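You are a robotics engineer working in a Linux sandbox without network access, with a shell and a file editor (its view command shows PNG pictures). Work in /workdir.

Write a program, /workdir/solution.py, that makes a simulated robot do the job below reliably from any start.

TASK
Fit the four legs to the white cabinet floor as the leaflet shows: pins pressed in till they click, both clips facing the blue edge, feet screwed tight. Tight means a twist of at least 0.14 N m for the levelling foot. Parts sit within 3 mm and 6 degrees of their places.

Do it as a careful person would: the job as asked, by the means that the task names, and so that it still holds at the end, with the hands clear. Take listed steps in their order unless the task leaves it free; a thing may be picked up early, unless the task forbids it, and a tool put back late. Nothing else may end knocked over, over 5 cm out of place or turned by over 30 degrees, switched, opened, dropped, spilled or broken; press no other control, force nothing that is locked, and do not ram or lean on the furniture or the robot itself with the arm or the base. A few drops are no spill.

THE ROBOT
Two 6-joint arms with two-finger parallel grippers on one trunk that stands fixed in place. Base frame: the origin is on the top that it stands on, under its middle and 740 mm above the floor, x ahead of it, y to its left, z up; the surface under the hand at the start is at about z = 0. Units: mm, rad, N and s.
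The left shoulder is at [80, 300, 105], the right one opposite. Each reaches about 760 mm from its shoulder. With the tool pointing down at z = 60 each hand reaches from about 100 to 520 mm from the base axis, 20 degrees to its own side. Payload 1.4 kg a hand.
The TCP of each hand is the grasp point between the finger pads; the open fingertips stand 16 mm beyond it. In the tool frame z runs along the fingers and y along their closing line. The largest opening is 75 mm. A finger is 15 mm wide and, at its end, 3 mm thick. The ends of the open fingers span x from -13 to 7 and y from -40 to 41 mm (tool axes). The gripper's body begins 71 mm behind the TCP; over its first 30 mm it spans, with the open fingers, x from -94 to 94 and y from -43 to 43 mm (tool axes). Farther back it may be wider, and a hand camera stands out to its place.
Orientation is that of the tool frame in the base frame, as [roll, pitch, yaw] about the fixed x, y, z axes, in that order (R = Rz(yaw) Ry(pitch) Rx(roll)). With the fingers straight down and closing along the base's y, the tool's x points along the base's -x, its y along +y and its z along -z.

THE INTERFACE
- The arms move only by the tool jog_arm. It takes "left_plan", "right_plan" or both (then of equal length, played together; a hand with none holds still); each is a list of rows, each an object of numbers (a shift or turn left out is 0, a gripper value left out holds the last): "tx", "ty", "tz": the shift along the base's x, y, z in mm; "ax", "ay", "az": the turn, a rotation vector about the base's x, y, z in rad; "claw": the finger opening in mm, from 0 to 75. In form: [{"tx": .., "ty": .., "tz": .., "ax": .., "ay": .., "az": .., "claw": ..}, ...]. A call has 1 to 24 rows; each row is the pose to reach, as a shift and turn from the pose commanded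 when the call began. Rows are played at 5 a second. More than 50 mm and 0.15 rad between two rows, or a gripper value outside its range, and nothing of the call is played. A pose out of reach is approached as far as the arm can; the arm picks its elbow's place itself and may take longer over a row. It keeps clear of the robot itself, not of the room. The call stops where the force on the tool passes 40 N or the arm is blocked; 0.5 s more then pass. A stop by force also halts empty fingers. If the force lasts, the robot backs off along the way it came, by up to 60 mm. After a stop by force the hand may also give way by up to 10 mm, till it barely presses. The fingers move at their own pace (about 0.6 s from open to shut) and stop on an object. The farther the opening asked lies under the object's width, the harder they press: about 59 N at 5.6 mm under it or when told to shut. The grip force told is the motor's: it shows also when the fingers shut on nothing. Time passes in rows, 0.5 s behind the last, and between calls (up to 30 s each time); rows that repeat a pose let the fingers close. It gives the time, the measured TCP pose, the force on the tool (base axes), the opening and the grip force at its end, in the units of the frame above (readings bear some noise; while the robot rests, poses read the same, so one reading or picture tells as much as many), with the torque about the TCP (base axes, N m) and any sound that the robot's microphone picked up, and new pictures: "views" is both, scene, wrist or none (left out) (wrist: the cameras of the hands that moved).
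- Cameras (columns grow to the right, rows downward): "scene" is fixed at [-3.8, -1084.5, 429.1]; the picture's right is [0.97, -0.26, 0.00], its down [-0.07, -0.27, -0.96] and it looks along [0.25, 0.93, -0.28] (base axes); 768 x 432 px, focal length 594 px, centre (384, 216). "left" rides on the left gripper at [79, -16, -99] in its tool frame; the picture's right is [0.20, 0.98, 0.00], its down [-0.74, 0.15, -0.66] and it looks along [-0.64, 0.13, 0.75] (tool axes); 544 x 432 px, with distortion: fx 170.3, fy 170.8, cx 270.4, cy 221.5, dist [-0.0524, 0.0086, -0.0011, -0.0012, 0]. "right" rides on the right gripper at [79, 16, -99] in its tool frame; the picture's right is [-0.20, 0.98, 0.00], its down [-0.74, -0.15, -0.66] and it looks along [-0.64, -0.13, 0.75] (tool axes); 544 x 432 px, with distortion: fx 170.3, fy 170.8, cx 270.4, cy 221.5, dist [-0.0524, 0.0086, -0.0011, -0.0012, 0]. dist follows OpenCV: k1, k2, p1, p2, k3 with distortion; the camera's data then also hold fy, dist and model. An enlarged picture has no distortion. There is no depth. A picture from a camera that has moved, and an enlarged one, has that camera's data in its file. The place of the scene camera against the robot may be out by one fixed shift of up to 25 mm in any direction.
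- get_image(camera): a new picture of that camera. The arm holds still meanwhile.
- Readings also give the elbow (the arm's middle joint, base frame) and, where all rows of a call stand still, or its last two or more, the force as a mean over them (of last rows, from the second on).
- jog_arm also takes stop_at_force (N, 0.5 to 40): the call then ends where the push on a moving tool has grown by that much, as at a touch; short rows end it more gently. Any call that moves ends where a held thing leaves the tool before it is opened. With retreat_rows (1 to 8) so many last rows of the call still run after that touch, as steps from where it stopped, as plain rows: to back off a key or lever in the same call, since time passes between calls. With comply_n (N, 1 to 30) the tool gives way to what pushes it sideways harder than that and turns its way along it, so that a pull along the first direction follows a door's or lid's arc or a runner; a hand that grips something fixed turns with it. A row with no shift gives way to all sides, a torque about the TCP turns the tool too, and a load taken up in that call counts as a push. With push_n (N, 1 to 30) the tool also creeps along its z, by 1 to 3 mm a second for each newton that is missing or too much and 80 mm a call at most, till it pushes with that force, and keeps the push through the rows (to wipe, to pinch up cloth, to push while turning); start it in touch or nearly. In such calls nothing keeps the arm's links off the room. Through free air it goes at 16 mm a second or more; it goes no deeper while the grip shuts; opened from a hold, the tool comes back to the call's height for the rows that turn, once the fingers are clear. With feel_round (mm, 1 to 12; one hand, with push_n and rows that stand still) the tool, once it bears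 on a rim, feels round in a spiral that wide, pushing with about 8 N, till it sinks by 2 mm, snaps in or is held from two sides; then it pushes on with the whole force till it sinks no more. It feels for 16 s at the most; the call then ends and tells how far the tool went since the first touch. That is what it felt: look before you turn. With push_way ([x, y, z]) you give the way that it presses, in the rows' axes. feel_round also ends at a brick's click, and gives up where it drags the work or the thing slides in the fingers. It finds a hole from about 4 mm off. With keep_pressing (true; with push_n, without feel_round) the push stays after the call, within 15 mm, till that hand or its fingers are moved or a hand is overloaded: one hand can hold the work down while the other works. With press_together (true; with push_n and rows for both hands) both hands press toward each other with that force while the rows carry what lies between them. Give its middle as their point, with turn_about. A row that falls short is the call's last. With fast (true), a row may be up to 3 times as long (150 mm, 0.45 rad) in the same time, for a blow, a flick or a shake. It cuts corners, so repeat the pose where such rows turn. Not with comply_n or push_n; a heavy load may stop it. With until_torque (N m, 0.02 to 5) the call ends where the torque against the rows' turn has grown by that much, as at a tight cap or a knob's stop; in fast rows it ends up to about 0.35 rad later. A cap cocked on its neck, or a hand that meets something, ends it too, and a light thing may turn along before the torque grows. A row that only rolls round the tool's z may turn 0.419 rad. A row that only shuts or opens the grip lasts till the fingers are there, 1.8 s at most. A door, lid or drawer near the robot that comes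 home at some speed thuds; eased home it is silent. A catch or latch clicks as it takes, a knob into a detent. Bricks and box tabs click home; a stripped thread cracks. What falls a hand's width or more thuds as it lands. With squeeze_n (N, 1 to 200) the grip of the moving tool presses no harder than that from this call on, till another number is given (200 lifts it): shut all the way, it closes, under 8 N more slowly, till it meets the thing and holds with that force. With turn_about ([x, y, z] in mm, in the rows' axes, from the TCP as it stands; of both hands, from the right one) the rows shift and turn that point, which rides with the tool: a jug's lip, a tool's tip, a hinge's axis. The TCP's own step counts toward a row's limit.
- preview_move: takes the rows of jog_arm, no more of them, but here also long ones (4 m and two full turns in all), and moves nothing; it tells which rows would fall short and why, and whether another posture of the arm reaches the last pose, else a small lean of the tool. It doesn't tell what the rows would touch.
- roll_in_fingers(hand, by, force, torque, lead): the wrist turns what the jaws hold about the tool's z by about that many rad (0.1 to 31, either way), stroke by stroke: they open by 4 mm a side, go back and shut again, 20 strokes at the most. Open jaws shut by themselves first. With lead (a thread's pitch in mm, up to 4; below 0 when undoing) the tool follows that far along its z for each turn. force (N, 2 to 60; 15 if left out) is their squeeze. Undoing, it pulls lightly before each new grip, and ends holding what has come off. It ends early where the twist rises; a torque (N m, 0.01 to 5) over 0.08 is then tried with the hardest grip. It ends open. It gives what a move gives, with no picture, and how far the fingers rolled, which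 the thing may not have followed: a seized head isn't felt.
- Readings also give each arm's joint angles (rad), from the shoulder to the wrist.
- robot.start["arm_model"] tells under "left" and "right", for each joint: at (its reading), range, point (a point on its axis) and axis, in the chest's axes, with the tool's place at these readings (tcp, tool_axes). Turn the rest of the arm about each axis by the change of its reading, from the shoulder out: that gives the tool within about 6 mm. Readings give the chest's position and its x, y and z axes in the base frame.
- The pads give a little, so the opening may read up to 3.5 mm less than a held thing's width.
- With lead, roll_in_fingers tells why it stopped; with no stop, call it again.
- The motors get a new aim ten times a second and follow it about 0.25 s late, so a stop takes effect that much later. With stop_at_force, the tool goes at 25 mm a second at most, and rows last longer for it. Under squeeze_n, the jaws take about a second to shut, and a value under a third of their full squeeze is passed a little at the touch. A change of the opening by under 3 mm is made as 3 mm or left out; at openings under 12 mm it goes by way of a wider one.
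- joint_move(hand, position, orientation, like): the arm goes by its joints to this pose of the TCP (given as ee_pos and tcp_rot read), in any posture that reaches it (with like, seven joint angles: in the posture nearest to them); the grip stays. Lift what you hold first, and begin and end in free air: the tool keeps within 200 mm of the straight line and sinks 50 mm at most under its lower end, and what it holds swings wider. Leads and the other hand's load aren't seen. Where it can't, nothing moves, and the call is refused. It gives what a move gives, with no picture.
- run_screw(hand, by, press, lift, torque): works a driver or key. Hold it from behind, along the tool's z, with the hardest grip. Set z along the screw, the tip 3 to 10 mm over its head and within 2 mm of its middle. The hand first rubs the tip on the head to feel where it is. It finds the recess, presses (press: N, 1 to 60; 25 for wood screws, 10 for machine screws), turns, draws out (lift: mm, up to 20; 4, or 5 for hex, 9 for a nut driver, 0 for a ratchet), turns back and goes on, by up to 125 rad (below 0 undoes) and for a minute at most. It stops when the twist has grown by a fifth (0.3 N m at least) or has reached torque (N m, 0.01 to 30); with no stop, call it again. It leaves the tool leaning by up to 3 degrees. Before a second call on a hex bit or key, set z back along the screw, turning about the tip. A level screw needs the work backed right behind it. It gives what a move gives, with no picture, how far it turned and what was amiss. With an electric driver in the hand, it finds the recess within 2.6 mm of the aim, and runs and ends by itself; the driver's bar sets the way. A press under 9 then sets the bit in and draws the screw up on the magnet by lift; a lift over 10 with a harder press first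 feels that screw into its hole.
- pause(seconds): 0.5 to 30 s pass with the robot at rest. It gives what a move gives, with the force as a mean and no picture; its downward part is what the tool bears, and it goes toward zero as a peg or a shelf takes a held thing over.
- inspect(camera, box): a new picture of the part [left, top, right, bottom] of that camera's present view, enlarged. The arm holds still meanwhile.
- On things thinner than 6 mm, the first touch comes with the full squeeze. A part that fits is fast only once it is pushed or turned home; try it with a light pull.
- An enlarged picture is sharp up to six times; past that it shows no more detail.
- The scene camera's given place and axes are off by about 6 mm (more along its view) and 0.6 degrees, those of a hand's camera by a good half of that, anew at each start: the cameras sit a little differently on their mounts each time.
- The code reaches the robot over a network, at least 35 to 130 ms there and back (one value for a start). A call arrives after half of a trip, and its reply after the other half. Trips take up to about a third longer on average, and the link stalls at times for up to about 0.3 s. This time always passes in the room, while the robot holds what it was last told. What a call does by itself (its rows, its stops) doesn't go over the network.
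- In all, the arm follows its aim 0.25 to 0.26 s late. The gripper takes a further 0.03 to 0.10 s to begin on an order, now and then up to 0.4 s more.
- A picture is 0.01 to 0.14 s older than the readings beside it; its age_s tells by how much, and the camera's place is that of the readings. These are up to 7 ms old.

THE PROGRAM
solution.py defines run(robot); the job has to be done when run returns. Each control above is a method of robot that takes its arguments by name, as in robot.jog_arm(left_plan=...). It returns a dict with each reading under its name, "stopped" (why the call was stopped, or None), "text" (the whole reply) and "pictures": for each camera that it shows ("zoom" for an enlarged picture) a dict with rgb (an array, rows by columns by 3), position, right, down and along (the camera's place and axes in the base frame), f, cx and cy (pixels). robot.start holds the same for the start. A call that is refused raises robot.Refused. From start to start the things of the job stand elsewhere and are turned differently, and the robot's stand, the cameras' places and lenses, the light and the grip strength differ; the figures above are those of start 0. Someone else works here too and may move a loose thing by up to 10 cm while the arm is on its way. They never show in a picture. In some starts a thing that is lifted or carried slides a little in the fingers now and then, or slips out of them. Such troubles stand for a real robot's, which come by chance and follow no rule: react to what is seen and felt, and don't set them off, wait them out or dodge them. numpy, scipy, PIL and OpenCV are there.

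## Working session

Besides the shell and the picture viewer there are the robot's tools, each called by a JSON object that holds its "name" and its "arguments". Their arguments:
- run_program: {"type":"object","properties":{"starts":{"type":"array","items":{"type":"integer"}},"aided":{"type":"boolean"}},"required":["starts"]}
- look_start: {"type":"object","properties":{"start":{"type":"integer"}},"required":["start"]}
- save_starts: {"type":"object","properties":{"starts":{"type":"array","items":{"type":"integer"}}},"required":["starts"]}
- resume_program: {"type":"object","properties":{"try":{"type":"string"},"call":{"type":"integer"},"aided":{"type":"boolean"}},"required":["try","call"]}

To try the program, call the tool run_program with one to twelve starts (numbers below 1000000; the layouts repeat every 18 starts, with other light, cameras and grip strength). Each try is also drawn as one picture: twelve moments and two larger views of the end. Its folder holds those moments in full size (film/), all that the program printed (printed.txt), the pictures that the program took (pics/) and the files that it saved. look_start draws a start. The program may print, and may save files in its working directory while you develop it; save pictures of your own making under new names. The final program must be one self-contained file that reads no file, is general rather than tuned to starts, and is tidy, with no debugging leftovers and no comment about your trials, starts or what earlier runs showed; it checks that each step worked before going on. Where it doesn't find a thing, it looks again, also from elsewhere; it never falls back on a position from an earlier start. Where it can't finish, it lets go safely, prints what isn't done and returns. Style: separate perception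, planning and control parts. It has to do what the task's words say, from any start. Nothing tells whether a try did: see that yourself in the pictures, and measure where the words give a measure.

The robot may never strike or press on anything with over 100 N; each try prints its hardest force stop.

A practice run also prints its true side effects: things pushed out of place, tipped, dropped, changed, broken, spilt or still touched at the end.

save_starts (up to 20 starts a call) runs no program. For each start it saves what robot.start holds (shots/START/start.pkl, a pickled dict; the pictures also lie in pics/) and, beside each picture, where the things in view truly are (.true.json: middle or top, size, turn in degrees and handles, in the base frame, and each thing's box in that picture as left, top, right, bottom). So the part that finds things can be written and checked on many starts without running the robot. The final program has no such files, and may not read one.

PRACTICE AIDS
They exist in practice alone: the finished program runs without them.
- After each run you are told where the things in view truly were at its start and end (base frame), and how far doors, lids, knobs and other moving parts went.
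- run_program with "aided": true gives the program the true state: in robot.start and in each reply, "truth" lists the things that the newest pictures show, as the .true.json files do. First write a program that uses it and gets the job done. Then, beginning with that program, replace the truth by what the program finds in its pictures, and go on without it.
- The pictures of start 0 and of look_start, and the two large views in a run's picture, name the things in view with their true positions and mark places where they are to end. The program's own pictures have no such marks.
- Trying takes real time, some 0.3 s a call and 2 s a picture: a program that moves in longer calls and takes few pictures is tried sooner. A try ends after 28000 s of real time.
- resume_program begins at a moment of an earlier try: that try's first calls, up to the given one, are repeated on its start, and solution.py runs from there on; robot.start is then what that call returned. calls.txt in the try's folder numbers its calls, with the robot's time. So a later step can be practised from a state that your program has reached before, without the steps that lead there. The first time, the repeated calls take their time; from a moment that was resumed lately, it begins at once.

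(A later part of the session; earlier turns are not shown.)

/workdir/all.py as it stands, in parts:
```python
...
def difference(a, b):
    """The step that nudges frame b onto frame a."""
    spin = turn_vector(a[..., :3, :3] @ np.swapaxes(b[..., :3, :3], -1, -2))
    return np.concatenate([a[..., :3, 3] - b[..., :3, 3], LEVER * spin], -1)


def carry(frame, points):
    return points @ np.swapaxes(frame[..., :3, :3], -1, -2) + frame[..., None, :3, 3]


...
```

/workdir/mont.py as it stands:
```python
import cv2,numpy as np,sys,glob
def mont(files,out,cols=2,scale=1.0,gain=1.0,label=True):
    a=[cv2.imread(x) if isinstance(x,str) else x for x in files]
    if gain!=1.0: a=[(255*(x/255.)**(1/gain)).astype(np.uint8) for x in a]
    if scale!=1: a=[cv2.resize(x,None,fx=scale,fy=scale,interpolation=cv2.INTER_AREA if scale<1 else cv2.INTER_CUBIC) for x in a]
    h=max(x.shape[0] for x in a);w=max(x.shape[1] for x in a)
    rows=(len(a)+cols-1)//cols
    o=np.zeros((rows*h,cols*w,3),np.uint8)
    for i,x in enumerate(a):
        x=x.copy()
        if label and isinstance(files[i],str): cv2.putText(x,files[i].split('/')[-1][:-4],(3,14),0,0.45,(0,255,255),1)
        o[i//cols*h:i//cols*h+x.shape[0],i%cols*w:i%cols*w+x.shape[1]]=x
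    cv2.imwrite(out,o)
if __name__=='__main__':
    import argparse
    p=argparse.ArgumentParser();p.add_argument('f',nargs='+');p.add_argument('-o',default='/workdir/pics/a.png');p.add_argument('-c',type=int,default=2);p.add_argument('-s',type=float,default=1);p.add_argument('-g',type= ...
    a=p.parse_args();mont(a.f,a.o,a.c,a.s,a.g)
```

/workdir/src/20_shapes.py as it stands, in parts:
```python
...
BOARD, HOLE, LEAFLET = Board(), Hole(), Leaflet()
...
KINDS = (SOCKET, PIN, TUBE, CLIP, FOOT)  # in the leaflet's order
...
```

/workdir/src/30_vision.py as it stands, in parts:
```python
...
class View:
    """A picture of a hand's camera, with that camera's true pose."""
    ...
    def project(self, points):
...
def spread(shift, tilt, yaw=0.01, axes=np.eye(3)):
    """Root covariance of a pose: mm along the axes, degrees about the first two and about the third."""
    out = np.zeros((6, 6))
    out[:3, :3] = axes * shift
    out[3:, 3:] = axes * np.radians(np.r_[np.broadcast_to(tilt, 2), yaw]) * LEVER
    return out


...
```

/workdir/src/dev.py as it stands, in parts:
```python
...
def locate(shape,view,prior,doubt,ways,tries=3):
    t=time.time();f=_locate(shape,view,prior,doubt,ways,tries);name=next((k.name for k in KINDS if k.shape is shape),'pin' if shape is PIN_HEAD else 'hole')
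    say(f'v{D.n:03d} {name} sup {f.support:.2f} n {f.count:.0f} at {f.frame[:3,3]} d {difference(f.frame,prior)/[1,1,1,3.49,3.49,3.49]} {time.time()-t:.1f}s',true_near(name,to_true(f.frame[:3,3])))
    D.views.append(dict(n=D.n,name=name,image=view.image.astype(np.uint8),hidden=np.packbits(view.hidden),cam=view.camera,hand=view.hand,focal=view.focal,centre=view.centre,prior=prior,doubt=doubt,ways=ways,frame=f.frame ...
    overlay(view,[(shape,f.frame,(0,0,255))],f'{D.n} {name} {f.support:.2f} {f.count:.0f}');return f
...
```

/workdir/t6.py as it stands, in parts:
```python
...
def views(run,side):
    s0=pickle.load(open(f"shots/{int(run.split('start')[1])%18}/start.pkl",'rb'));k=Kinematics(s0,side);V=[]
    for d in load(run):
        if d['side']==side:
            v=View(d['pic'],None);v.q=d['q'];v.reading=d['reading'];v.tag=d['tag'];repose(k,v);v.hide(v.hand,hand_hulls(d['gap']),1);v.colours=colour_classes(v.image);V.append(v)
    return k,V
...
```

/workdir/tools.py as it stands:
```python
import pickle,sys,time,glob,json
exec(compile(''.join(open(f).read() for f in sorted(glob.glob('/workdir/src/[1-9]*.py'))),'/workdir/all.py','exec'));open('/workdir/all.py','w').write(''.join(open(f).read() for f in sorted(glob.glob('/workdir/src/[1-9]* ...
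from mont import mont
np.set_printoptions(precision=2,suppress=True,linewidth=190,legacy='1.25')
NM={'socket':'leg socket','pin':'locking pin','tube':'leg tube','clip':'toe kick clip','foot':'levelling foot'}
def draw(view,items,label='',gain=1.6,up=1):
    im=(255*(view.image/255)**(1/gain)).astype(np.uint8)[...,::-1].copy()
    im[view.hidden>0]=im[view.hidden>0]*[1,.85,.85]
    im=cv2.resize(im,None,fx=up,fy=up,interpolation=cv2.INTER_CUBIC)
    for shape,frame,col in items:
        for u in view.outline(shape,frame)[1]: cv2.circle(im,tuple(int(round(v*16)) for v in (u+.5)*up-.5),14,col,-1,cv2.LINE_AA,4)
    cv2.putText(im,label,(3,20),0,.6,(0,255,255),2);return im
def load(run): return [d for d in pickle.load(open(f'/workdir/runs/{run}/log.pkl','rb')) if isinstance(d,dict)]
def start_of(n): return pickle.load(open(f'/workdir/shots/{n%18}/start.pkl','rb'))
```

View /workdir/runs/025_start10/film.png

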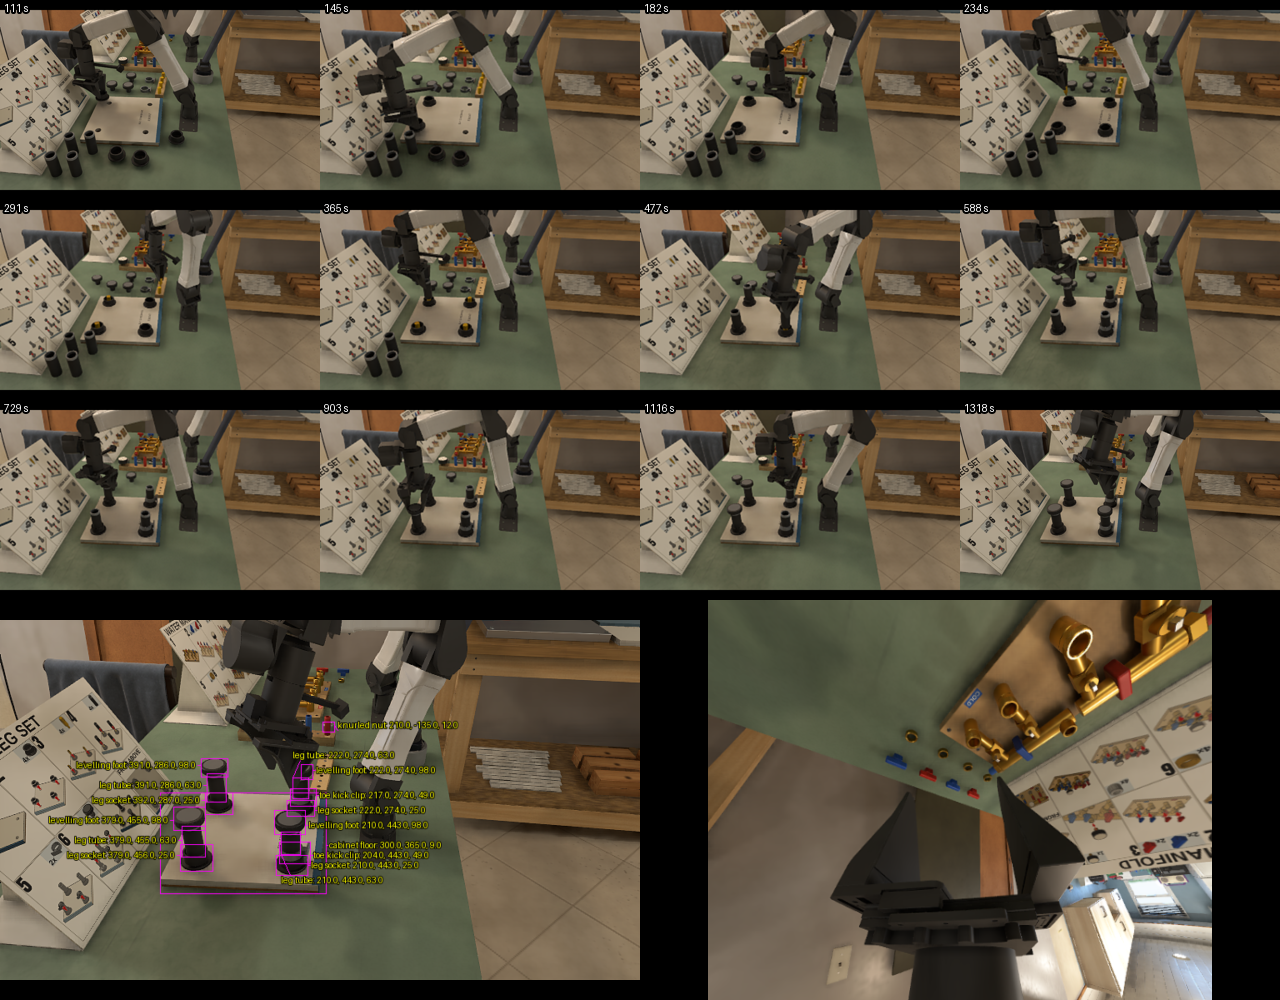

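```bash
cd /workdir && cp -r src old/src_v2 && tail -1 runs/025_start10/out.txt; cut -c1-150 runs/025_start10/out.txt | grep -E 'sup|SETB|^ pick|snap' | sed 's/ 0\.[0-9]s / /; s/  */ /g' | head -120
```

```text
END 801 1318.0 3989.5921499729156
 v000 socket sup 0.70 n 382 at [406.4 284.6 31.1] d [-0. 0. 0. 0. 0. -0.] socket:[423, 284] z[31, 66] t0 y-172
 v001 hole sup 0.70 n 63 at [375. 287.9 2. ] d [-1.2 0. 2. 0.1 -0.1 0. ] 
 v002 socket sup 0.68 n 449 at [374.9 287.6 7. ] d [-0.1 -0.3 -1.9 -0. 0.2 0. ] socket:[392, 287] z[7, 42] t0 y-172
 pick left socket@[ 84.2 459.3 -0.3] lean0q0 [c97 t123 r23]
 v004 socket sup 0.66 n 438 at [ 83.8 459.1 0.6] d [-0.4 -0.2 0.9 0.1 0.1 -0. ] socket:[100, 457] z[0, 35] t0 y-73
 v005 socket sup 0.66 n 355 at [389.4 468.9 30.8] d [ 0.9 0.1 -0.1 0.4 -0.3 -0. ] socket:[405, 468] z[31, 67] t0 y-139
 v006 hole sup 0.68 n 50 at [363.5 457.4 1.8] d [-0.2 0. 1.8 0.3 0.1 -0. ] 
 v007 socket sup 0.67 n 445 at [363.5 457.3 7.5] d [-0. 0. -1.3 -0. 0.2 -0. ] socket:[380, 456] z[7, 42] t0 y-139
 pick left socket@[190.2 566.8 -0. ] lean0q0 [c120 t155 r82]
 v009 socket sup 0.65 n 430 at [188.4 567.7 0.4] d [-1.8 0.9 0.4 0.2 0.2 -0. ] socket:[205, 565] z[0, 35] t0 y-105
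 v010 socket sup 0.69 n 367 at [235.3 275.2 32.2] d [ 0.7 -0.1 0.3 0.5 -0.2 0. ] socket:[251, 275] z[32, 67] t0 y-170
 v011 hole sup 0.59 n 46 at [206. 274.3 2.5] d [-0.7 -1. 2.5 0.2 -0.1 0. ] 
 v012 socket sup 0.71 n 470 at [206.2 275.9 7.1] d [ 0.2 1.7 -2.4 -0.2 0.1 0. ] socket:[223, 275] z[7, 42] t0 y-171
 pick left socket@[267.7 558. 0.2] lean0q0 [c143 t185 r147]
 v014 socket sup 0.65 n 429 at [267. 558.4 -0.2] d [-0.7 0.4 -0.4 0.1 0.3 -0. ] socket:[283, 557] z[0, 35] t0 y-81
 v015 socket sup 0.68 n 358 at [212.4 463.8 32.2] d [ 0.8 0.3 0.5 0.1 0.1 -0. ] socket:[228, 463] z[32, 67] t0 y-117
 v016 hole sup 0.53 n 39 at [194.4 443.9 1.1] d [ 0.2 -0.9 1.1 0.1 -0. 0. ] 
 v017 socket sup 0.67 n 445 at [194.4 444.6 6.9] d [ 0. 0.7 -1.2 0. 0.1 -0. ] socket:[211, 443] z[7, 42] t0 y-117
 pick left pin@[177.8 45.5 6.2] lean0q0 [c163 t214 r200]
 v019 pin sup 0.70 n 114 at [177.8 46.9 7.2] d [-0. 1.4 1. -0. 0.4 0. ] pin:[195, 92] z[5, 49] t0 y-90
 v020 pin sup 0.76 n 79 at [385.8 286.8 53.9] d [ 0.2 -0.3 -0.9 0.2 -0.1 -0. ] pin:[195, 184] z[5, 49] t0 y-90
 v021 socket sup 0.77 n 484 at [375.9 288.7 6.4] d [-0.3 0.9 -0.6 -0.2 -0. 0. ] socket:[392, 287] z[7, 42] t0 y-172
 ~1 [376.2 289.1 52.7]y-6 miss [ 0. -0. -0.6 -0.1 0.2 0. ] push 21 F [-0.5 0. 19.7] Tz 0.04 gap 14.6 load z 5.6 snap 
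 v022 pin sup 0.83 n 137 at [375.3 287.5 10.7] d [-0.6 -1.3 2.3 -0.5 -1.7 -0. ] pin:[195, 184] z[5, 49] t0 y-90
 pick left pin@[177.8 92.6 6.8] lean0q0 [c189 t249 r284]
 v024 pin sup 0.65 n 104 at [178.7 93.5 6.6] d [ 0.9 0.9 -0.1 -0. 0.5 -0. ] pin:[195, 92] z[5, 49] t0 y-90
 v025 pin sup 0.76 n 80 at [371.4 462.9 56.4] d [ 0.5 -0.2 -0.6 0.1 0.3 0. ] pin:[388, 461] z[57, 101] t1 y-5
 v026 socket sup 0.67 n 422 at [363.8 458.2 6.4] d [ 0. 0.9 -0.6 0. 0.1 -0. ] socket:[380, 456] z[7, 42] t0 y-139
 ~1 [362.3 459.4 52.2]y25 miss [-0.7 1.1 -3.2 -0. -0.1 0.3] push 21 F [-1.6 -1.7 19.6] Tz 0.01 gap 15.0 load z 5.5 snap 
 v027 pin sup 0.83 n 134 at [362.5 457.9 10.8] d [-1.2 -0.4 2.4 -0. -0.2 0. ] pin:[379, 457] z[9, 53] t1 y-5
 pick left pin@[177.1 139.4 6.7] lean0q0 [c213 t281 r373]
 v029 pin sup 0.63 n 101 at [178.6 139.6 6.3] d [ 1.5 0.1 -0.4 -0. 0.4 0. ] pin:[195, 138] z[5, 49] t0 y-90
 v030 pin sup 0.70 n 70 at [216.5 276.6 54.3] d [ 1.1 -0.2 -0.5 -0. -0.5 -0. ] pin:[232, 275] z[55, 99] t1 y-36
 v031 socket sup 0.72 n 450 at [206.7 276.1 6.5] d [ 0. 0.7 -0.5 -0.1 -0.1 0. ] socket:[223, 275] z[7, 42] t0 y-171
 ~2 [205.3 276.5 54.3]y4 miss [ 0.5 0. -4. -0. -0.1 0.3] push 15 F [-0.1 -0.8 10.6] Tz 0.0 gap 15.0 load z 7.9 snap 
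 v032 pin sup 0.81 n 132 at [205. 275.4 10.5] d [-1.7 -0.7 2. -0.2 0.6 0. ] pin:[223, 275] z[9, 53] t0 y-36
 pick left pin@[177.2 184.9 6.2] lean0q0 [c231 t307 r444]
 v034 pin sup 0.63 n 101 at [177.9 185.3 6.5] d [0.6 0.3 0.3 0. 0.4 0. ] pin:[195, 184] z[5, 49] t0 y-90
 v035 pin sup 0.73 n 71 at [198.9 453.3 54.8] d [ 1.7 1. -0.4 0.1 -0.2 -0. ] pin:[215, 452] z[54, 99] t0 y-6
 v036 socket sup 0.65 n 406 at [194.1 445.5 6.8] d [-0.1 0.6 -0.2 0.1 0. 0. ] socket:[210, 444] z[7, 42] t0 y-117
 ~1 [192.4 444.9 54.8]y44 miss [-0.1 0.2 -2.6 0. -0. 0.1] push 21 F [ 0.2 0.8 20. ] Tz 0.01 gap 14.6 load z 7.7 snap 
 v037 pin sup 0.74 n 119 at [193.2 444. 10.3] d [-0.9 -1.4 1.6 -0.1 0.1 0. ] pin:[210, 444] z[9, 53] t0 y-6
 pick left tube@[353.2 542.5 0.5] lean0q0 [c255 t338 r546]
 v039 tube sup 0.63 n 249 at [353.6 543.3 0.2] d [ 0.4 0.8 -0.3 0.1 -0. -0. ] tube:[370, 541] z[0, 80] t0 y-92
 v040 tube sup 0.79 n 207 at [397.1 285. 54.2] d [-0.1 -0.6 0.2 -0.3 0.1 0. ] tube:[413, 285] z[54, 135] t0 y-118
 v041 socket sup 0.74 n 396 at [375.8 287.8 6.4] d [-0.5 0. -0.6 -0. 0.1 0. ] socket:[392, 287] z[7, 42] t0 y-172
 v042 tube sup 0.68 n 269 at [373.5 287.8 23.6] d [-2.3 -0.1 1.2 -0.1 0.4 -0. ] tube:[391, 287] z[23, 103] t0 y-118
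 pick left tube@[413.8 556.1 0. ] lean0q0 [c282 t376 r625]
 v044 tube sup 0.82 n 320 at [414.2 557. 0. ] d [ 0.4 0.9 0. 0. -0.1 -0. ] tube:[429, 556] z[0, 80] t0 y-71
 v045 tube sup 0.87 n 210 at [373. 474.3 54.3] d [-0.4 -0.8 1.3 0.3 0.1 0. ] tube:[388, 473] z[54, 134] t0 y64
 v046 socket sup 0.60 n 316 at [364.3 458.1 7.1] d [ 0.5 0.7 0.1 0.1 -0.1 -0. ] socket:[379, 457] z[7, 42] t0 y-139
 v047 tube sup 0.68 n 267 at [363.1 456.4 23.2] d [-1.1 -1.6 0.2 -0.2 0.1 -0. ] tube:[379, 456] z[23, 103] t0 y64
 pick left tube@[369.1 633.5 0.3] lean0q0 [c305 t409 r696]
 v049 tube sup 0.63 n 249 at [369.4 634.7 1. ] d [ 0.3 1.2 0.7 0.1 -0. -0. ] tube:[385, 632] z[0, 80] t0 y-101
 v050 tube sup 0.76 n 188 at [228.7 274.1 58.1] d [-0.2 -0.3 1.3 0.1 -0.3 -0. ] tube:[245, 272] z[58, 138] t0 y92
 v051 socket sup 0.75 n 415 at [206. 276.3 6.7] d [-0.7 1. -0.3 -0.1 0.1 0. ] socket:[222, 275] z[7, 42] t0 y-169
 v052 tube sup 0.76 n 300 at [204.9 276.3 23.3] d [-1.1 -0. 0.6 -0.1 0.3 0. ] tube:[222, 275] z[23, 103] t0 y92
 pick left tube@[429.1 641. -0.2] lean20q0 [c331 t453 r788]
 v054 tube sup 0.79 n 283 at [430.5 640.1 0.1] d [ 1.4 -0.9 0.4 0. 0.3 -0. ] tube:[445, 639] z[0, 80] t0 y-89
 v055 tube sup 0.77 n 183 at [206.5 457.6 59.3] d [ 0.9 0.5 3.2 0. 0.1 -0. ] tube:[222, 456] z[59, 139] t0 y-84
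 v056 socket sup 0.66 n 340 at [193.4 445. 6.8] d [-0.8 0.1 -0.2 0. 0.2 -0. ] socket:[210, 444] z[7, 42] t0 y-118
 v057 tube sup 0.70 n 252 at [192.8 444.7 23.2] d [-0.8 -0.3 0.5 -0.1 0.1 0. ] tube:[209, 444] z[23, 103] t0 y-84
 pick left clip@[247.8 51.3 0.9] lean0q0 [c358 t489 r862]
 v059 foot sup 0.79 n 173 at [333.4 65.5 1.5] d [-0.5 0.3 -0.4 -0.1 -0.2 -0. ] foot:[351, 65] z[0, 39] t0 y-102
 v060 clip sup 0.74 n 227 at [248.6 52.7 0.8] d [ 0.8 1.4 -0.1 -0.2 0.1 0.5] clip:[259, 52] z[0, 14] t0 y-93
 v061 clip sup 0.79 n 204 at [241.6 279. 116.5] d [-1.2 -0.5 0.4 -0.1 -0.1 -0.1] clip:[252, 277] z[116, 131] t0 y-86
 v062 tube sup 0.80 n 75 at [206.5 276.4 22.9] d [-0.2 1. -0.1 0.1 -0.4 0. ] tube:[222, 275] z[23, 103] t0 y92
 v063 clip sup 0.48 n 146 at [204.9 276.7 42.1] d [-1.1 0.4 0.7 0.3 0.4 4.3] 1.2s clip:[216, 275] z[42, 56] t0 y-82
 pick left clip@[253.4 142.9 -0.4] lean0q0 [c381 t521 r950]
 v065 foot sup 0.72 n 155 at [325. 161. 1.3] d [-1.4 -0.1 -0.1 -0.1 -0.4 0. ] foot:[342, 160] z[0, 39] t0 y-101
 v066 clip sup 0.71 n 218 at [253.8 144.1 0.5] d [ 0.4 1.2 0.9 -0.1 0.1 0.3] clip:[264, 143] z[0, 14] t0 y-88
 v067 clip sup 0.72 n 188 at [227.1 447.1 116.2] d [-1.2 -0.6 0.4 -0.1 -0.3 0.4] clip:[239, 445] z[115, 130] t0 y-86
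 v068 tube sup 0.81 n 66 at [192.5 445.4 23.5] d [-1.7 0.5 0.5 0.1 -0.3 0. ] tube:[209, 444] z[23, 103] t0 y-84
 v069 clip sup 0.46 n 139 at [192.4 445.1 42.1] d [ 0.3 -0.2 0.1 0.4 0.6 4.2] clip:[203, 443] z[42, 56] t0 y-82
 pick left foot@[325. 161. 1.3] lean0q0 [c402 t552 r1034]
 v071 foot sup 0.74 n 158 at [402.9 158.3 1.2] d [-0.7 0.5 0. -0.1 -0.3 0. ] foot:[342, 160] z[0, 39] t0 y-101
 v072 foot sup 0.71 n 148 at [333.2 66.5 2.2] d [-0.2 1. 0.6 0.4 0.1 0. ] foot:[351, 65] z[0, 39] t0 y-102
 v073 foot sup 0.78 n 157 at [325.3 160.3 1.3] d [ 0.3 -0.8 0. 0.1 0.2 -0. ] foot:[342, 160] z[0, 39] t0 y-101
 v074 foot sup 0.89 n 135 at [368.1 306. 115.4] d [ 0.3 0.5 1. 0.3 0.1 -0. ] foot:[384, 304] z[114, 154] t1 y43
 v075 tube sup 0.81 n 131 at [375.4 288.6 23.1] d [-0.9 0.8 0.1 -0.1 -0.1 0. ] tube:[391, 287] z[23, 103] t0 y-118
 v076 foot sup 0.77 n 155 at [375.3 288.3 88.8] d [ 0.1 -0.6 0.7 -0.3 -0. -0. ] foot:[391, 288] z[88, 127] t0 y44
 pick left foot@[402.9 158.3 1.2] lean0q0 [c501 t740 r1790]
 v078 foot sup 0.75 n 156 at [490.7 112.1 1.1] d [ 0.9 -0.8 -0.1 -0.3 -0.3 0. ] foot:[351, 65] z[0, 39] t0 y-102
 v079 foot sup 0.78 n 157 at [403.2 157.1 0.9] d [ 0.3 -1.2 -0.3 -0.3 0.1 -0. ] foot:[351, 65] z[0, 39] t0 y-102
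 v080 foot sup 0.86 n 134 at [366.3 443.2 117.8] d [-0.4 0.7 0. -0. -0.3 0. ] foot:[392, 286] z[79, 118] t0 y28
 v081 tube sup 0.81 n 105 at [362.2 458.6 22.9] d [-1.6 1.2 -0.1 -0. 0.2 0. ] tube:[379, 456] z[23, 103] t0 y64
 v082 foot sup 0.83 n 166 at [361.6 457.9 88.2] d [-0.9 -0.8 0.3 0.2 0. 0. ] foot:[392, 286] z[79, 118] t0 y28
 pick left foot@[333.2 66.5 2.2] lean0q0 [c608 t936 r2627]
 v084 foot sup 0.83 n 168 at [334.6 65.8 1.7] d [ 1.4 -0.8 -0.4 -0.3 0.2 -0. ] foot:[351, 65] z[0, 39] t0 y-102
 v085 foot sup 0.83 n 167 at [333.3 64.9 1.8] d [-1.3 -0.8 0.1 -0.2 0.3 -0. ] foot:[351, 65] z[0, 39] t0 y-102
 v086 foot sup 0.67 n 102 at [222.3 273.5 115.7] d [-0.2 -0.3 -0.1 0.5 -0.1 0. ] foot:[239, 272] z[114, 154] t1 y-89
 v087 tube sup 0.84 n 103 at [206. 276.3 22.9] d [-0.7 0.9 -0.1 0. -0.3 0. ] tube:[222, 275] z[23, 103] t0 y92
 v088 foot sup 0.77 n 154 at [204.9 276.3 88.9] d [-0.8 0.1 1. -0.3 0.3 -0. ] foot:[222, 275] z[88, 127] t0 y-90
 pick left foot@[490.7 112.1 1.1] lean0q0 [c702 t1121 r3432]
 v090 foot sup 0.85 n 171 at [491.8 113. 1.5] d [ 1.1 1. 0.4 0. -0.1 0. ] foot:[391, 286] z[79, 118] t0 y28
 v091 foot sup 0.90 n 139 at [207.9 458.8 116.2] d [ 0.6 0.2 -0. 0.2 0.1 0. ] foot:[222, 274] z[79, 118] t0 y-132
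 v092 tube sup 0.72 n 103 at [191.7 445.5 23. ] d [-2.5 0.6 0. 0.2 0.1 0. ] tube:[209, 444] z[23, 103] t0 y-83
 v093 foot sup 0.82 n 165 at [192.2 445.1 89. ] d [ 0.4 -0.1 1. -0.1 0.3 0. ] foot:[222, 274] z[79, 118] t0 y-132
```

```bash
cd /workdir; awk '/^  screw/{c++} c==1' runs/025_start10/out.txt | head -75 | cut -c1-200 | sed 's/  */ /g'; ls -ld --time-style=full-iso runs/020* runs/006* runs/012*; ls -l --time-style=full-iso runs/020_start1[267]/out.txt; nproc; ps aux | head -20
```

```text
 screw 2 [375.2 288.8 0.1]y4 [c424 t585 r1126]
 ~5 [373.7 288.2 157.6]y70 miss [-1.1 -0.6 0.4 -0.1 0.3 -0.2] push 0.0 F [-1.2 -0.1 -1. ] Tz 0.01 gap 67.7 
 ~4 [375.9 289.6 129.1]y70 miss [ 1.1 0.8 2. -0.1 0.1 0.3] push 0.0 F [-0.1 -0.3 0.7] Tz 0.02 gap 67.7 
 ~1 [374.6 288.2 126.9]y70 miss [-0.2 -0.7 -0.2 0.1 0.1 -0.1] push 0.0 F [ 1.5 0.7 -0.3] Tz 0.01 gap 67.7 
 fingers 0 -> 47.9 55.6N 
 ~4 [374.1 291.2 122.9]y70 miss [-0.7 2.4 -4.2 0.5 0.3 0.1] push 24 F [ 1.4 -0.4 22. ] Tz -0.01 gap 47.9 load z 83.9 
 ~27 [373. 288. 119.6]y-109 miss [-1.9 -0.9 -1.9 -0.5 0.7 0.5] push 24 F [ 0. 0.2 22.1] Tz 0.05 gap 47.9 load z 80.6 
 ~4 [374.8 289.6 124.6]y-109 miss [ 2.2 1.6 5.1 0.3 -0.7 0.1] push 0.0 F [-2.5 -0.4 -0.2] Tz 0.05 gap 47.9 load z 85.6 
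 fingers 68 -> 68.0 0.0N 
 ~27 [375.7 289.3 122.1]y70 miss [ 0.9 0.5 -0.8 0.1 -0.1 0.1] push 0.0 F [4.3 0.6 1.5] Tz 0.0 gap 68.0 
 ~1 [374.1 287.9 125.5]y70 miss [-0.7 -0.9 -0.1 -0.2 -0.2 -0.1] push 0.0 F [-0.2 -0.7 -1.4] Tz 0.01 gap 68.0 
 ~1 [375.4 289.4 126.2]y70 miss [ 0.6 0.6 0.6 0.1 -0.1 0.4] push 0.0 F [-1.3 -0.1 -0.7] Tz 0.01 gap 68.0 
 fingers 0 -> 47.9 55.8N 
 ~4 [374.8 289.9 122. ]y70 miss [-0. 1.1 -3.7 0.5 0.3 -0.3] push 24 F [ 0.9 0.5 22.5] Tz -0.03 gap 47.9 load z 83.0 
 ~27 [372.2 288. 118.6]y-110 miss [-2.7 -0.9 -1.8 -0.5 0.6 0.1] push 24 F [ 0.6 0.7 23.1] Tz 0.08 gap 47.9 load z 79.6 
 ~4 [374.2 289.6 124. ]y-110 miss [ 2.4 1.6 5.4 0.2 -1. -0.1] push 0.0 F [ 4. -0.3 4. ] Tz 0.04 gap 47.9 load z 85.0 
 fingers 68 -> 67.7 0.0N 
 ~27 [374.9 289. 120.7]y70 miss [ 0.1 0.2 -1.3 0.2 -0. -0. ] push 0.0 F [-2.4 -0.2 -2. ] Tz 0.03 gap 67.7 
 ~1 [375. 288.9 125.7]y70 miss [ 0.2 0.1 1.6 -0.1 -0.2 -0. ] push 0.0 F [-0.3 -0.1 -0.4] Tz -0.03 gap 67.7 
 fingers 0 -> 47.9 56.1N 
 ~4 [373.7 289.3 120.5]y70 miss [-1.1 0.5 -3.6 0.4 0.2 -0.1] push 24 F [ 0.7 1.4 23.7] Tz -0.05 gap 47.9 load z 81.5 
 ~27 [372.4 288.4 118.5]y-110 miss [-2.5 -0.5 -0.5 -0.4 0.5 0.2] push 24 F [-0.3 0.6 24.6] Tz 0.08 gap 47.9 load z 79.5 
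 ~4 [373.9 289.4 123.9]y-110 miss [ 1.9 0.8 5.4 0.3 -1. -0.4] push 0.0 F [1.6 0.2 2.5] Tz 0.0 gap 47.9 load z 84.9 
 fingers 68 -> 67.7 0.1N 
 ~27 [374.1 289.4 118.6]y70 miss [-0.7 0.5 -1.9 0.2 0.3 -0.1] push 0.0 F [-3.1 -0.7 -1.6] Tz -0.02 gap 67.7 
 ~1 [375. 289.8 122. ]y70 miss [ 0.2 1. -0.6 0. -0.1 0.1] push 0.0 F [ 0. 0.8 -0.2] Tz -0.02 gap 67.7 
 fingers 0 -> 47.9 56.1N 
 ~4 [375.1 290.6 118.9]y70 miss [ 0.3 1.7 -3.7 0.6 0.2 -0. ] push 24 F [-1.9 -0.8 20.3] Tz 0.01 gap 47.9 load z 79.9 
 ~27 [372.2 287.7 115.7]y-110 miss [-2.7 -1.2 -1.7 -0.4 0.5 0. ] push 24 F [ 0.4 -0.1 23. ] Tz 0.05 gap 47.9 load z 76.7 
 ~4 [373.4 288.4 121. ]y-110 miss [ 1.6 0.7 5.3 0.3 -1.3 -0.3] push 0.0 F [1.5 0. 2.9] Tz 0.06 gap 47.9 load z 82.0 
 fingers 68 -> 67.7 0.0N 
 ~27 [375. 288.7 117.6]y70 miss [ 0.2 -0.1 -1.3 0.3 0.1 -0.1] push 0.0 F [ 3.1 -0.2 0.5] Tz -0.04 gap 67.7 
 ~1 [374.2 287.9 120.7]y70 miss [-0.6 -0.9 -0.4 0.1 0.1 -0.3] push 0.0 F [ 0.2 -0.2 0.5] Tz -0.02 gap 67.7 
 ~1 [374.5 288.1 121.1]y70 miss [-0.3 -0.7 -0. -0.1 0.1 -0. ] push 0.0 F [ 0.5 -0.6 0.3] Tz -0.04 gap 67.7 
 fingers 0 -> 47.9 56.0N 
 ~4 [375.1 289.6 117.5]y70 miss [ 0.3 0.7 -3.6 0.4 0.4 -0. ] push 24 F [-0.5 0.8 21.6] Tz -0.01 gap 47.9 load z 78.5 
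 ~27 [372.8 288.8 114. ]y-110 miss [-2. -0.1 -1.9 -0.5 0.3 0.1] push 24 F [ 0.4 -0.5 22.4] Tz 0.05 gap 47.9 load z 75.0 
 ~4 [375. 290.5 119.4]y-110 miss [ 2.5 1.6 5.4 0.3 -0.9 -0.3] push 0.0 F [ 1.1 -1.4 3.9] Tz 0.02 gap 47.9 load z 80.4 
 fingers 68 -> 67.7 0.0N 
 ~27 [374.9 289.3 117.1]y70 miss [ 0.1 0.5 -0.4 0.3 -0.1 -0.1] push 0.0 F [-3.6 -1.3 -0.7] Tz -0.03 gap 67.7 
 ~1 [374.5 288.9 119.4]y70 miss [-0.3 0. -0.3 0.1 0. 0.3] push 0.0 F [ 0.3 -1.5 -1. ] Tz -0.02 gap 67.7 
 fingers 0 -> 47.9 56.4N 
 ~5 [373.7 291.3 111.9]y70 miss [-1.1 2.5 -7.7 0.6 1. -0.2] push 33 F [ 0.7 -0.3 27.6] Tz -0.01 gap 47.9 load z 72.9 
 ~27 [371.2 287.5 107.6]y-109 miss [-3.7 -1.5 -2.8 -0.7 0.6 0.7] push 33 F [-1.7 0.8 30.5] Tz 0.07 gap 47.9 load z 68.6 
 ~5 [373.9 289.1 117.1]y-109 miss [ 3. 1.6 9.5 0.2 -1.8 -0. ] push 0.0 F [-1.6 -0.8 4.2] Tz 0.04 gap 47.9 load z 78.1 
 fingers 68 -> 67.7 0.1N 
 ~27 [375.6 289.9 110.7]y70 miss [ 0.8 1.1 -1.3 0.2 -0.1 -0.4] push 0.0 F [4.1 0.4 1.6] Tz 0.0 gap 67.7 
 ~1 [376. 288.3 119.6]y70 miss [ 1.2 -0.5 1.5 -0.1 -0.2 -0. ] push 0.0 F [ 1.7 -0.7 0.5] Tz -0.02 gap 67.7 
 ~1 [374.8 289.6 117.7]y70 miss [-0. 0.8 -0.4 0.2 0.1 -0.3] push 0.0 F [ 1.7 -0.7 0.3] Tz 0.01 gap 67.7 
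 fingers 0 -> 47.9 56.0N 
 ~5 [373.7 290.8 107.5]y70 miss [ -1.2 1.9 -10.7 0.6 1.1 -0.2] push 33 F [-1.2 0.3 28.2] Tz -0.01 gap 47.9 load z 68.5 
 ~27 [374.8 288.8 116.5]y66 miss [ 0. -0.1 10.5 -0.1 0.9 176. ] push 33 F [2.9 1. 5.2] Tz -0.01 gap 47.9 load z 77.5 stopped in row 3 (left hand): the torque grew by the amount asked; the c
 ~1 [374.4 288.9 116.1]y66 miss [-0.1 0.1 -0.4 0.1 -0.4 -0.2] push 0.0 F [0. 0.9 4.3] Tz 0.01 gap 47.9 load z 77.1 
 fingers 68 -> 67.7 0.1N 
 ~1 [373.6 289.4 97.9]y70 miss [-1.3 0.5 -9.6 0.7 1.1 -0.4] push 0.0 F [ 0.3 -0.2 0. ] Tz -0.04 gap 67.7 
 ~3 [374. 290.8 109. ]y70 miss [-0.8 2. -9.1 0.6 1. -0. ] push 0.0 F [-0.7 0.5 -1.4] Tz 0.0 gap 67.7 
 ~2 [373.3 289.6 113. ]y70 miss [-1.5 0.8 -5.1 0.5 0.7 -0. ] push 0.0 F [-1.1 0.8 -0.3] Tz 0.02 gap 67.7 
 ~1 [375. 289.6 116.4]y70 miss [ 0.2 0.8 -1.7 0.3 0.3 -0.3] push 0.0 F [ 0.3 0.2 -0.6] Tz 0.02 gap 67.7 
 ~1 [373.5 287.8 116. ]y70 miss [-1.3 -1. -2.1 0. 0.1 -0. ] push 0.0 F [4.9 1.2 1.6] Tz -0.07 gap 67.7 
 ~1 [374.3 289.1 117.3]y70 miss [-0.5 0.3 -0.8 -0.1 0.1 -0.3] push 0.0 F [-1.8 -0.2 -0.9] Tz 0.01 gap 67.7 
 fingers 0 -> 48.3 56.2N 
 ~5 [373.4 291.3 108.6]y70 miss [-1.5 2.5 -9.5 0.6 1.3 0.3] push 33 F [-1. 0.5 27. ] Tz -0.11 gap 48.3 load z 69.6 
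 ~27 [373.7 288.4 117.2]y57 miss [ -1.1 -0.5 10.1 -0.4 1. 166.6] push 33 F [1.8 0.6 2.9] Tz 0.0 gap 48.3 load z 78.2 stopped in row 3 (left hand): the torque grew by the amount asked; the com
 ~1 [373.2 288.4 117. ]y56 miss [-0.2 0. -0.2 0.2 -0.4 -0.1] push 0.0 F [2.1 1. 6.6] Tz 0.0 gap 48.3 load z 78.0 
 fingers 68 -> 67.3 0.1N 
 ~4 [372. 290.6 144.5]y56 miss [-0.4 1.2 -8.5 0.8 1. -0.8] push 0.0 F [-4.7 0.1 -4.1] Tz 0.02 gap 67.3 
 -> True
next_step [c501 t740 r1790]
 take_stock [c501 t740 r1790]
 choose foot 3 [c501 t740 r1790]
 -> (left foot@[402.9 158.3 1.2] lean0q0)
 pick left foot@[402.9 158.3 1.2] lean0q0 [c501 t740 r1790]
 look_down_on [402.9 158.3 1.2] [0.4 0.6 1.4 1.1 1.6 0. ] [c501 t740 r1790]
 ~9 [405.6 157.5 119.2]y40 miss [ 3. -0.9 -5.8 0. -0.3 -0.4] push 0.0 F [-1.9 0.6 -0.8] Tz 0.01 gap 67.3 
 v077 wide [405.6 157.5 119.2]y40
drwxr-xr-x 4 agent agent 4096 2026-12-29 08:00:25.463473142 +0000 runs/006_start13
drwxr-xr-x 4 agent agent 4096 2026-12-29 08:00:01.263474229 +0000 runs/006_start16
drwxr-xr-x 4 agent agent 4096 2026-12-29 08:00:00.987474241 +0000 runs/006_start5
drwxr-xr-x 4 agent agent 4096 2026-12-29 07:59:21.539476013 +0000 runs/006_start9
drwxr-xr-x 4 agent agent 4096 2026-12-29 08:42:04.191360927 +0000 runs/012_start10
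drwxr-xr-x 4 agent agent 4096 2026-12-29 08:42:20.531360193 +0000 runs/012_start28
drwxr-xr-x 4 agent agent 4096 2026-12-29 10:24:05.851086010 +0000 runs/020_start12
drwxr-xr-x 4 agent agent 4096 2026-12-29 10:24:32.163084829 +0000 runs/020_start16
drwxr-xr-x 4 agent agent 4096 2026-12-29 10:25:12.131083034 +0000 runs/020_start17
-rw-r--r-- 1 agent agent 1095 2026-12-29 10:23:55.971086454 +0000 runs/020_start12/out.txt
-rw-r--r-- 1 agent agent 2026 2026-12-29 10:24:18.423085446 +0000 runs/020_start16/out.txt
-rw-r--r-- 1 agent agent 1086 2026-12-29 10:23:57.975086364 +0000 runs/020_start17/out.txt
2
USER       PID %CPU %MEM    VSZ   RSS TTY      STAT START   TIME COMMAND
root         1  0.3  0.3  65588 13268 ?        S<Ll 07:42   1:05 /process_api --firecracker-init --addr 0.0.0.0:2024 --max-ws-buffer-size 32768 --block-local-connections --log-vsock-port 5002 --control-vsock-port 5001 --listen-vsock-port 2024 --tcp-readiness-only --auth-required
root         2  0.0  0.0      0     0 ?        S    07:42   0:00 [kthreadd]
root         3  0.0  0.0      0     0 ?        S    07:42   0:00 [pool_workqueue_release]
root         4  0.0  0.0      0     0 ?        I<   07:42   0:00 [kworker/R-rcu_gp]
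root         5  0.0  0.0      0     0 ?        I<   07:42   0:00 [kworker/R-sync_wq]
root         6  0.0  0.0      0     0 ?        I<   07:42   0:00 [kworker/R-kvfree_rcu_reclaim]
root         7  0.0  0.0      0     0 ?        I<   07:42   0:00 [kworker/R-slub_flushwq]
root         8  0.0  0.0      0     0 ?        I<   07:42   0:00 [kworker/R-netns]
root        10  0.0  0.0      0     0 ?        I<   07:42   0:00 [kworker/0:0H-kblockd]
root        13  0.0  0.0      0     0 ?        I<   07:42   0:00 [kworker/R-mm_percpu_wq]
root        14  0.0  0.0      0     0 ?        S    07:42   0:00 [ksoftirqd/0]
root        15  0.0  0.0      0     0 ?        I    07:42   0:01 [rcu_preempt]
root        16  0.0  0.0      0     0 ?        S    07:42   0:00 [rcu_exp_par_gp_kthread_worker/0]
root        17  0.0  0.0      0     0 ?        S    07:42   0:00 [rcu_exp_gp_kthread_worker]
root        18  0.0  0.0      0     0 ?        S    07:42   0:00 [migration/0]
root        19  0.0  0.0      0     0 ?        I<   07:42   0:00 [kworker/R-vmap_drain]
root        20  0.0  0.0      0     0 ?        I<   07:42   0:00 [kworker/R-vmap_drain_helpers]
root        21  0.0  0.0      0     0 ?        S    07:42   0:00 [cpuhp/0]
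root        22  0.0  0.0      0     0 ?        S    07:42   0:00 [cpuhp/1]
```

```bash
cd /workdir && grep -m1 -o 'stopped in row.*' runs/025_start10/out.txt; grep -E 'stopped in|^  screw' runs/025_start10/out.txt | cut -c1-150 | sed 's/  */ /g'; cat >> tools.py <<'E'
def stored(run):
    f=open(glob.glob(f'/workdir/runs/{run}*')[0]+'/views.pkl','rb');out=[]
    while True:
        try: x=pickle.load(f)
        except EOFError: return out
        out+=x if isinstance(x,list) else [x]
def zoomview(d):
    v=View.__new__(View);v.image=d['image'].astype(np.float32);v.size=np.array(v.image.shape[1::-1]);v.focal=d['focal'];v.centre=d['centre'];v.lens=np.zeros(5)
    v.hidden=np.unpackbits(d['hidden'])[:v.size.prod()].reshape(v.image.shape[:2]);v.camera=d['cam'];v.hand=d['hand'];return v
def restore(path):
    class U(pickle.Unpickler):
        def persistent_load(s,i):
            a,b=i.split(':');return globals()[b] if a=='class' else next(k for k in KINDS if k.name==b)
    job=U(open(path,'rb')).load()
    for v in job.views: v.image=v.image.astype(np.float32)
    return job
E
cat > t9.py <<'E'
from tools import *
ims=[]
for d in stored('025')+stored('024')+stored('022')[:50]:
    if d['name']!='hole': continue
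    v=zoomview(d);s=f"{d['n']} "
    for r in (10.15,10.5,10.8):
        globals()['HOLE_RADIUS']=r
        f=locate(HOLE,v,d['prior'],spread([4,4,.3],.5),np.eye(6)[:2]*6);s+=f" | r{r} {f.support:.2f} {difference(f.frame,d['prior'])[:3]}"
    print(s);globals()['HOLE_RADIUS']=10.15
    u=v.project(carry(d['frame'],np.array([[0,0,18.]])))[0].astype(int)
    im=draw(v,[(HOLE,d['frame'],(0,0,255))],up=3);ims.append(im[max(0,u[1]*3-190):u[1]*3+190,u[0]*3-190:u[0]*3+190])
mont(ims[:6],'pics/a.png',3,1)
E
python t9.py
```

```text
stopped in row 3 (left hand): the torque grew by the amount asked; the commanded pose is now the measured one
 screw 2 [375.2 288.8 0.1]y4 [c424 t585 r1126]
 ~27 [374.8 288.8 116.5]y66 miss [ 0. -0.1 10.5 -0.1 0.9 176. ] push 33 F [2.9 1. 5.2] Tz -0.01 gap 47.9 load z 77.5 stopped in row 3 (left
 ~27 [373.7 288.4 117.2]y57 miss [ -1.1 -0.5 10.1 -0.4 1. 166.6] push 33 F [1.8 0.6 2.9] Tz 0.0 gap 48.3 load z 78.2 stopped in row 3 (left h
 screw 3 [362.5 458.7 -0.1]y4 [c526 t774 r1880]
 ~27 [362.3 459. 117.1]y83 miss [ 0.1 0.5 9.6 -0.9 0.5 173.4] push 33 F [2.4 1.1 7.4] Tz 0.0 gap 48.6 load z 78.1 stopped in row 3 (left h
 ~27 [361.7 458.2 117.2]y83 miss [ -0.5 -0.3 10.8 -0.8 0.9 173.4] push 33 F [2.5 2.1 6.9] Tz -0.01 gap 47.9 load z 78.2 stopped in row 3 (left
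 screw 0 [205.6 276.2 -0.1]y4 [c629 t966 r2718]
 ~27 [204.5 276.1 118.6]y50 miss [ -0.8 -0.3 6.5 -0. 0.4 149.7] push 33 F [ 0.9 -0.2 1.3] Tz 0.01 gap 49.0 load z 79.6 stopped in row 7 (le
 ~27 [205.2 275.8 117.1]y69 miss [ -0.2 -0.6 6.9 -0.2 0.4 169.2] push 33 F [0.9 1.2 2. ] Tz -0.04 gap 48.3 load z 78.1 stopped in row 3 (left
 screw 1 [191.9 445.2 0. ]y4 [c727 t1161 r3513]
 ~27 [192.1 444.8 118.3]y133 miss [ 0.5 -0.3 8. -0.9 0. 173.1] push 33 F [1.4 0.2 1.6] Tz -0.01 gap 47.9 load z 79.3 stopped in row 3 (lef
 ~27 [191.5 445.8 117.3]y136 miss [ -0.1 0.7 7.9 0.3 0.4 175.8] push 33 F [-0.3 2.3 2.7] Tz -0.01 gap 48.6 load z 78.3 stopped in row 3 (
1  | r10.15 0.51 [-0.73  0.53  0.07] | r10.5 0.51 [-0.73  0.53  0.07] | r10.8 0.51 [-0.73  0.53  0.07]
6  | r10.15 0.56 [0.14 0.56 0.04] | r10.5 0.56 [0.14 0.56 0.04] | r10.8 0.56 [0.14 0.56 0.04]
11  | r10.15 0.46 [-0.21 -0.86  0.06] | r10.5 0.46 [-0.21 -0.86  0.06] | r10.8 0.46 [-0.21 -0.86  0.06]
16  | r10.15 0.54 [ 0.33 -0.75  0.06] | r10.5 0.54 [ 0.33 -0.75  0.06] | r10.8 0.54 [ 0.33 -0.75  0.06]
1  | r10.15 0.53 [-0.75  0.53  0.09] | r10.5 0.53 [-0.75  0.53  0.09] | r10.8 0.53 [-0.75  0.53  0.09]
3  | r10.15 0.58 [-0.88 -0.39  0.07] | r10.5 0.58 [-0.88 -0.39  0.07] | r10.8 0.58 [-0.88 -0.39  0.07]
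46  | r10.15 0.60 [-0.76 -0.12  0.11] | r10.5 0.60 [-0.76 -0.12  0.11] | r10.8 0.60 [-0.76 -0.12  0.11]
48  | r10.15 0.57 [-0.66  0.66  0.05] | r10.5 0.57 [-0.66  0.66  0.05] | r10.8 0.57 [-0.66  0.66  0.05]
```

```bash
cd /workdir && sed -i "s/globals()\['HOLE_RADIUS'\]/Hole.contours.__globals__['HOLE_RADIUS']/g" t9.py && python t9.py
```

```text
1  | r10.15 0.51 [-0.73  0.53  0.07] | r10.5 0.68 [-0.45  0.22 -0.15] | r10.8 0.39 [-0.04  0.1  -0.08]
6  | r10.15 0.56 [0.14 0.56 0.04] | r10.5 0.91 [ 0.51  0.35 -0.11] | r10.8 0.52 [ 0.92  0.34 -0.08]
11  | r10.15 0.46 [-0.21 -0.86  0.06] | r10.5 0.91 [ 0.15 -0.7  -0.01] | r10.8 0.43 [ 0.56 -0.79 -0.12]
16  | r10.15 0.54 [ 0.33 -0.75  0.06] | r10.5 0.96 [ 0.54 -0.39 -0.05] | r10.8 0.53 [ 0.54  0.   -0.06]
1  | r10.15 0.53 [-0.75  0.53  0.09] | r10.5 0.68 [-0.44  0.22 -0.15] | r10.8 0.39 [-0.04  0.1  -0.08]
3  | r10.15 0.58 [-0.88 -0.39  0.07] | r10.5 0.61 [-0.56 -0.68 -0.11] | r10.8 0.43 [-0.17 -0.79 -0.09]
46  | r10.15 0.60 [-0.76 -0.12  0.11] | r10.5 0.79 [-0.34 -0.38 -0.11] | r10.8 0.48 [-0.05 -0.64 -0.05]
48  | r10.15 0.57 [-0.66  0.66  0.05] | r10.5 0.78 [-0.31  0.32 -0.05] | r10.8 0.54 [ 0.04  0.21 -0.08]
```

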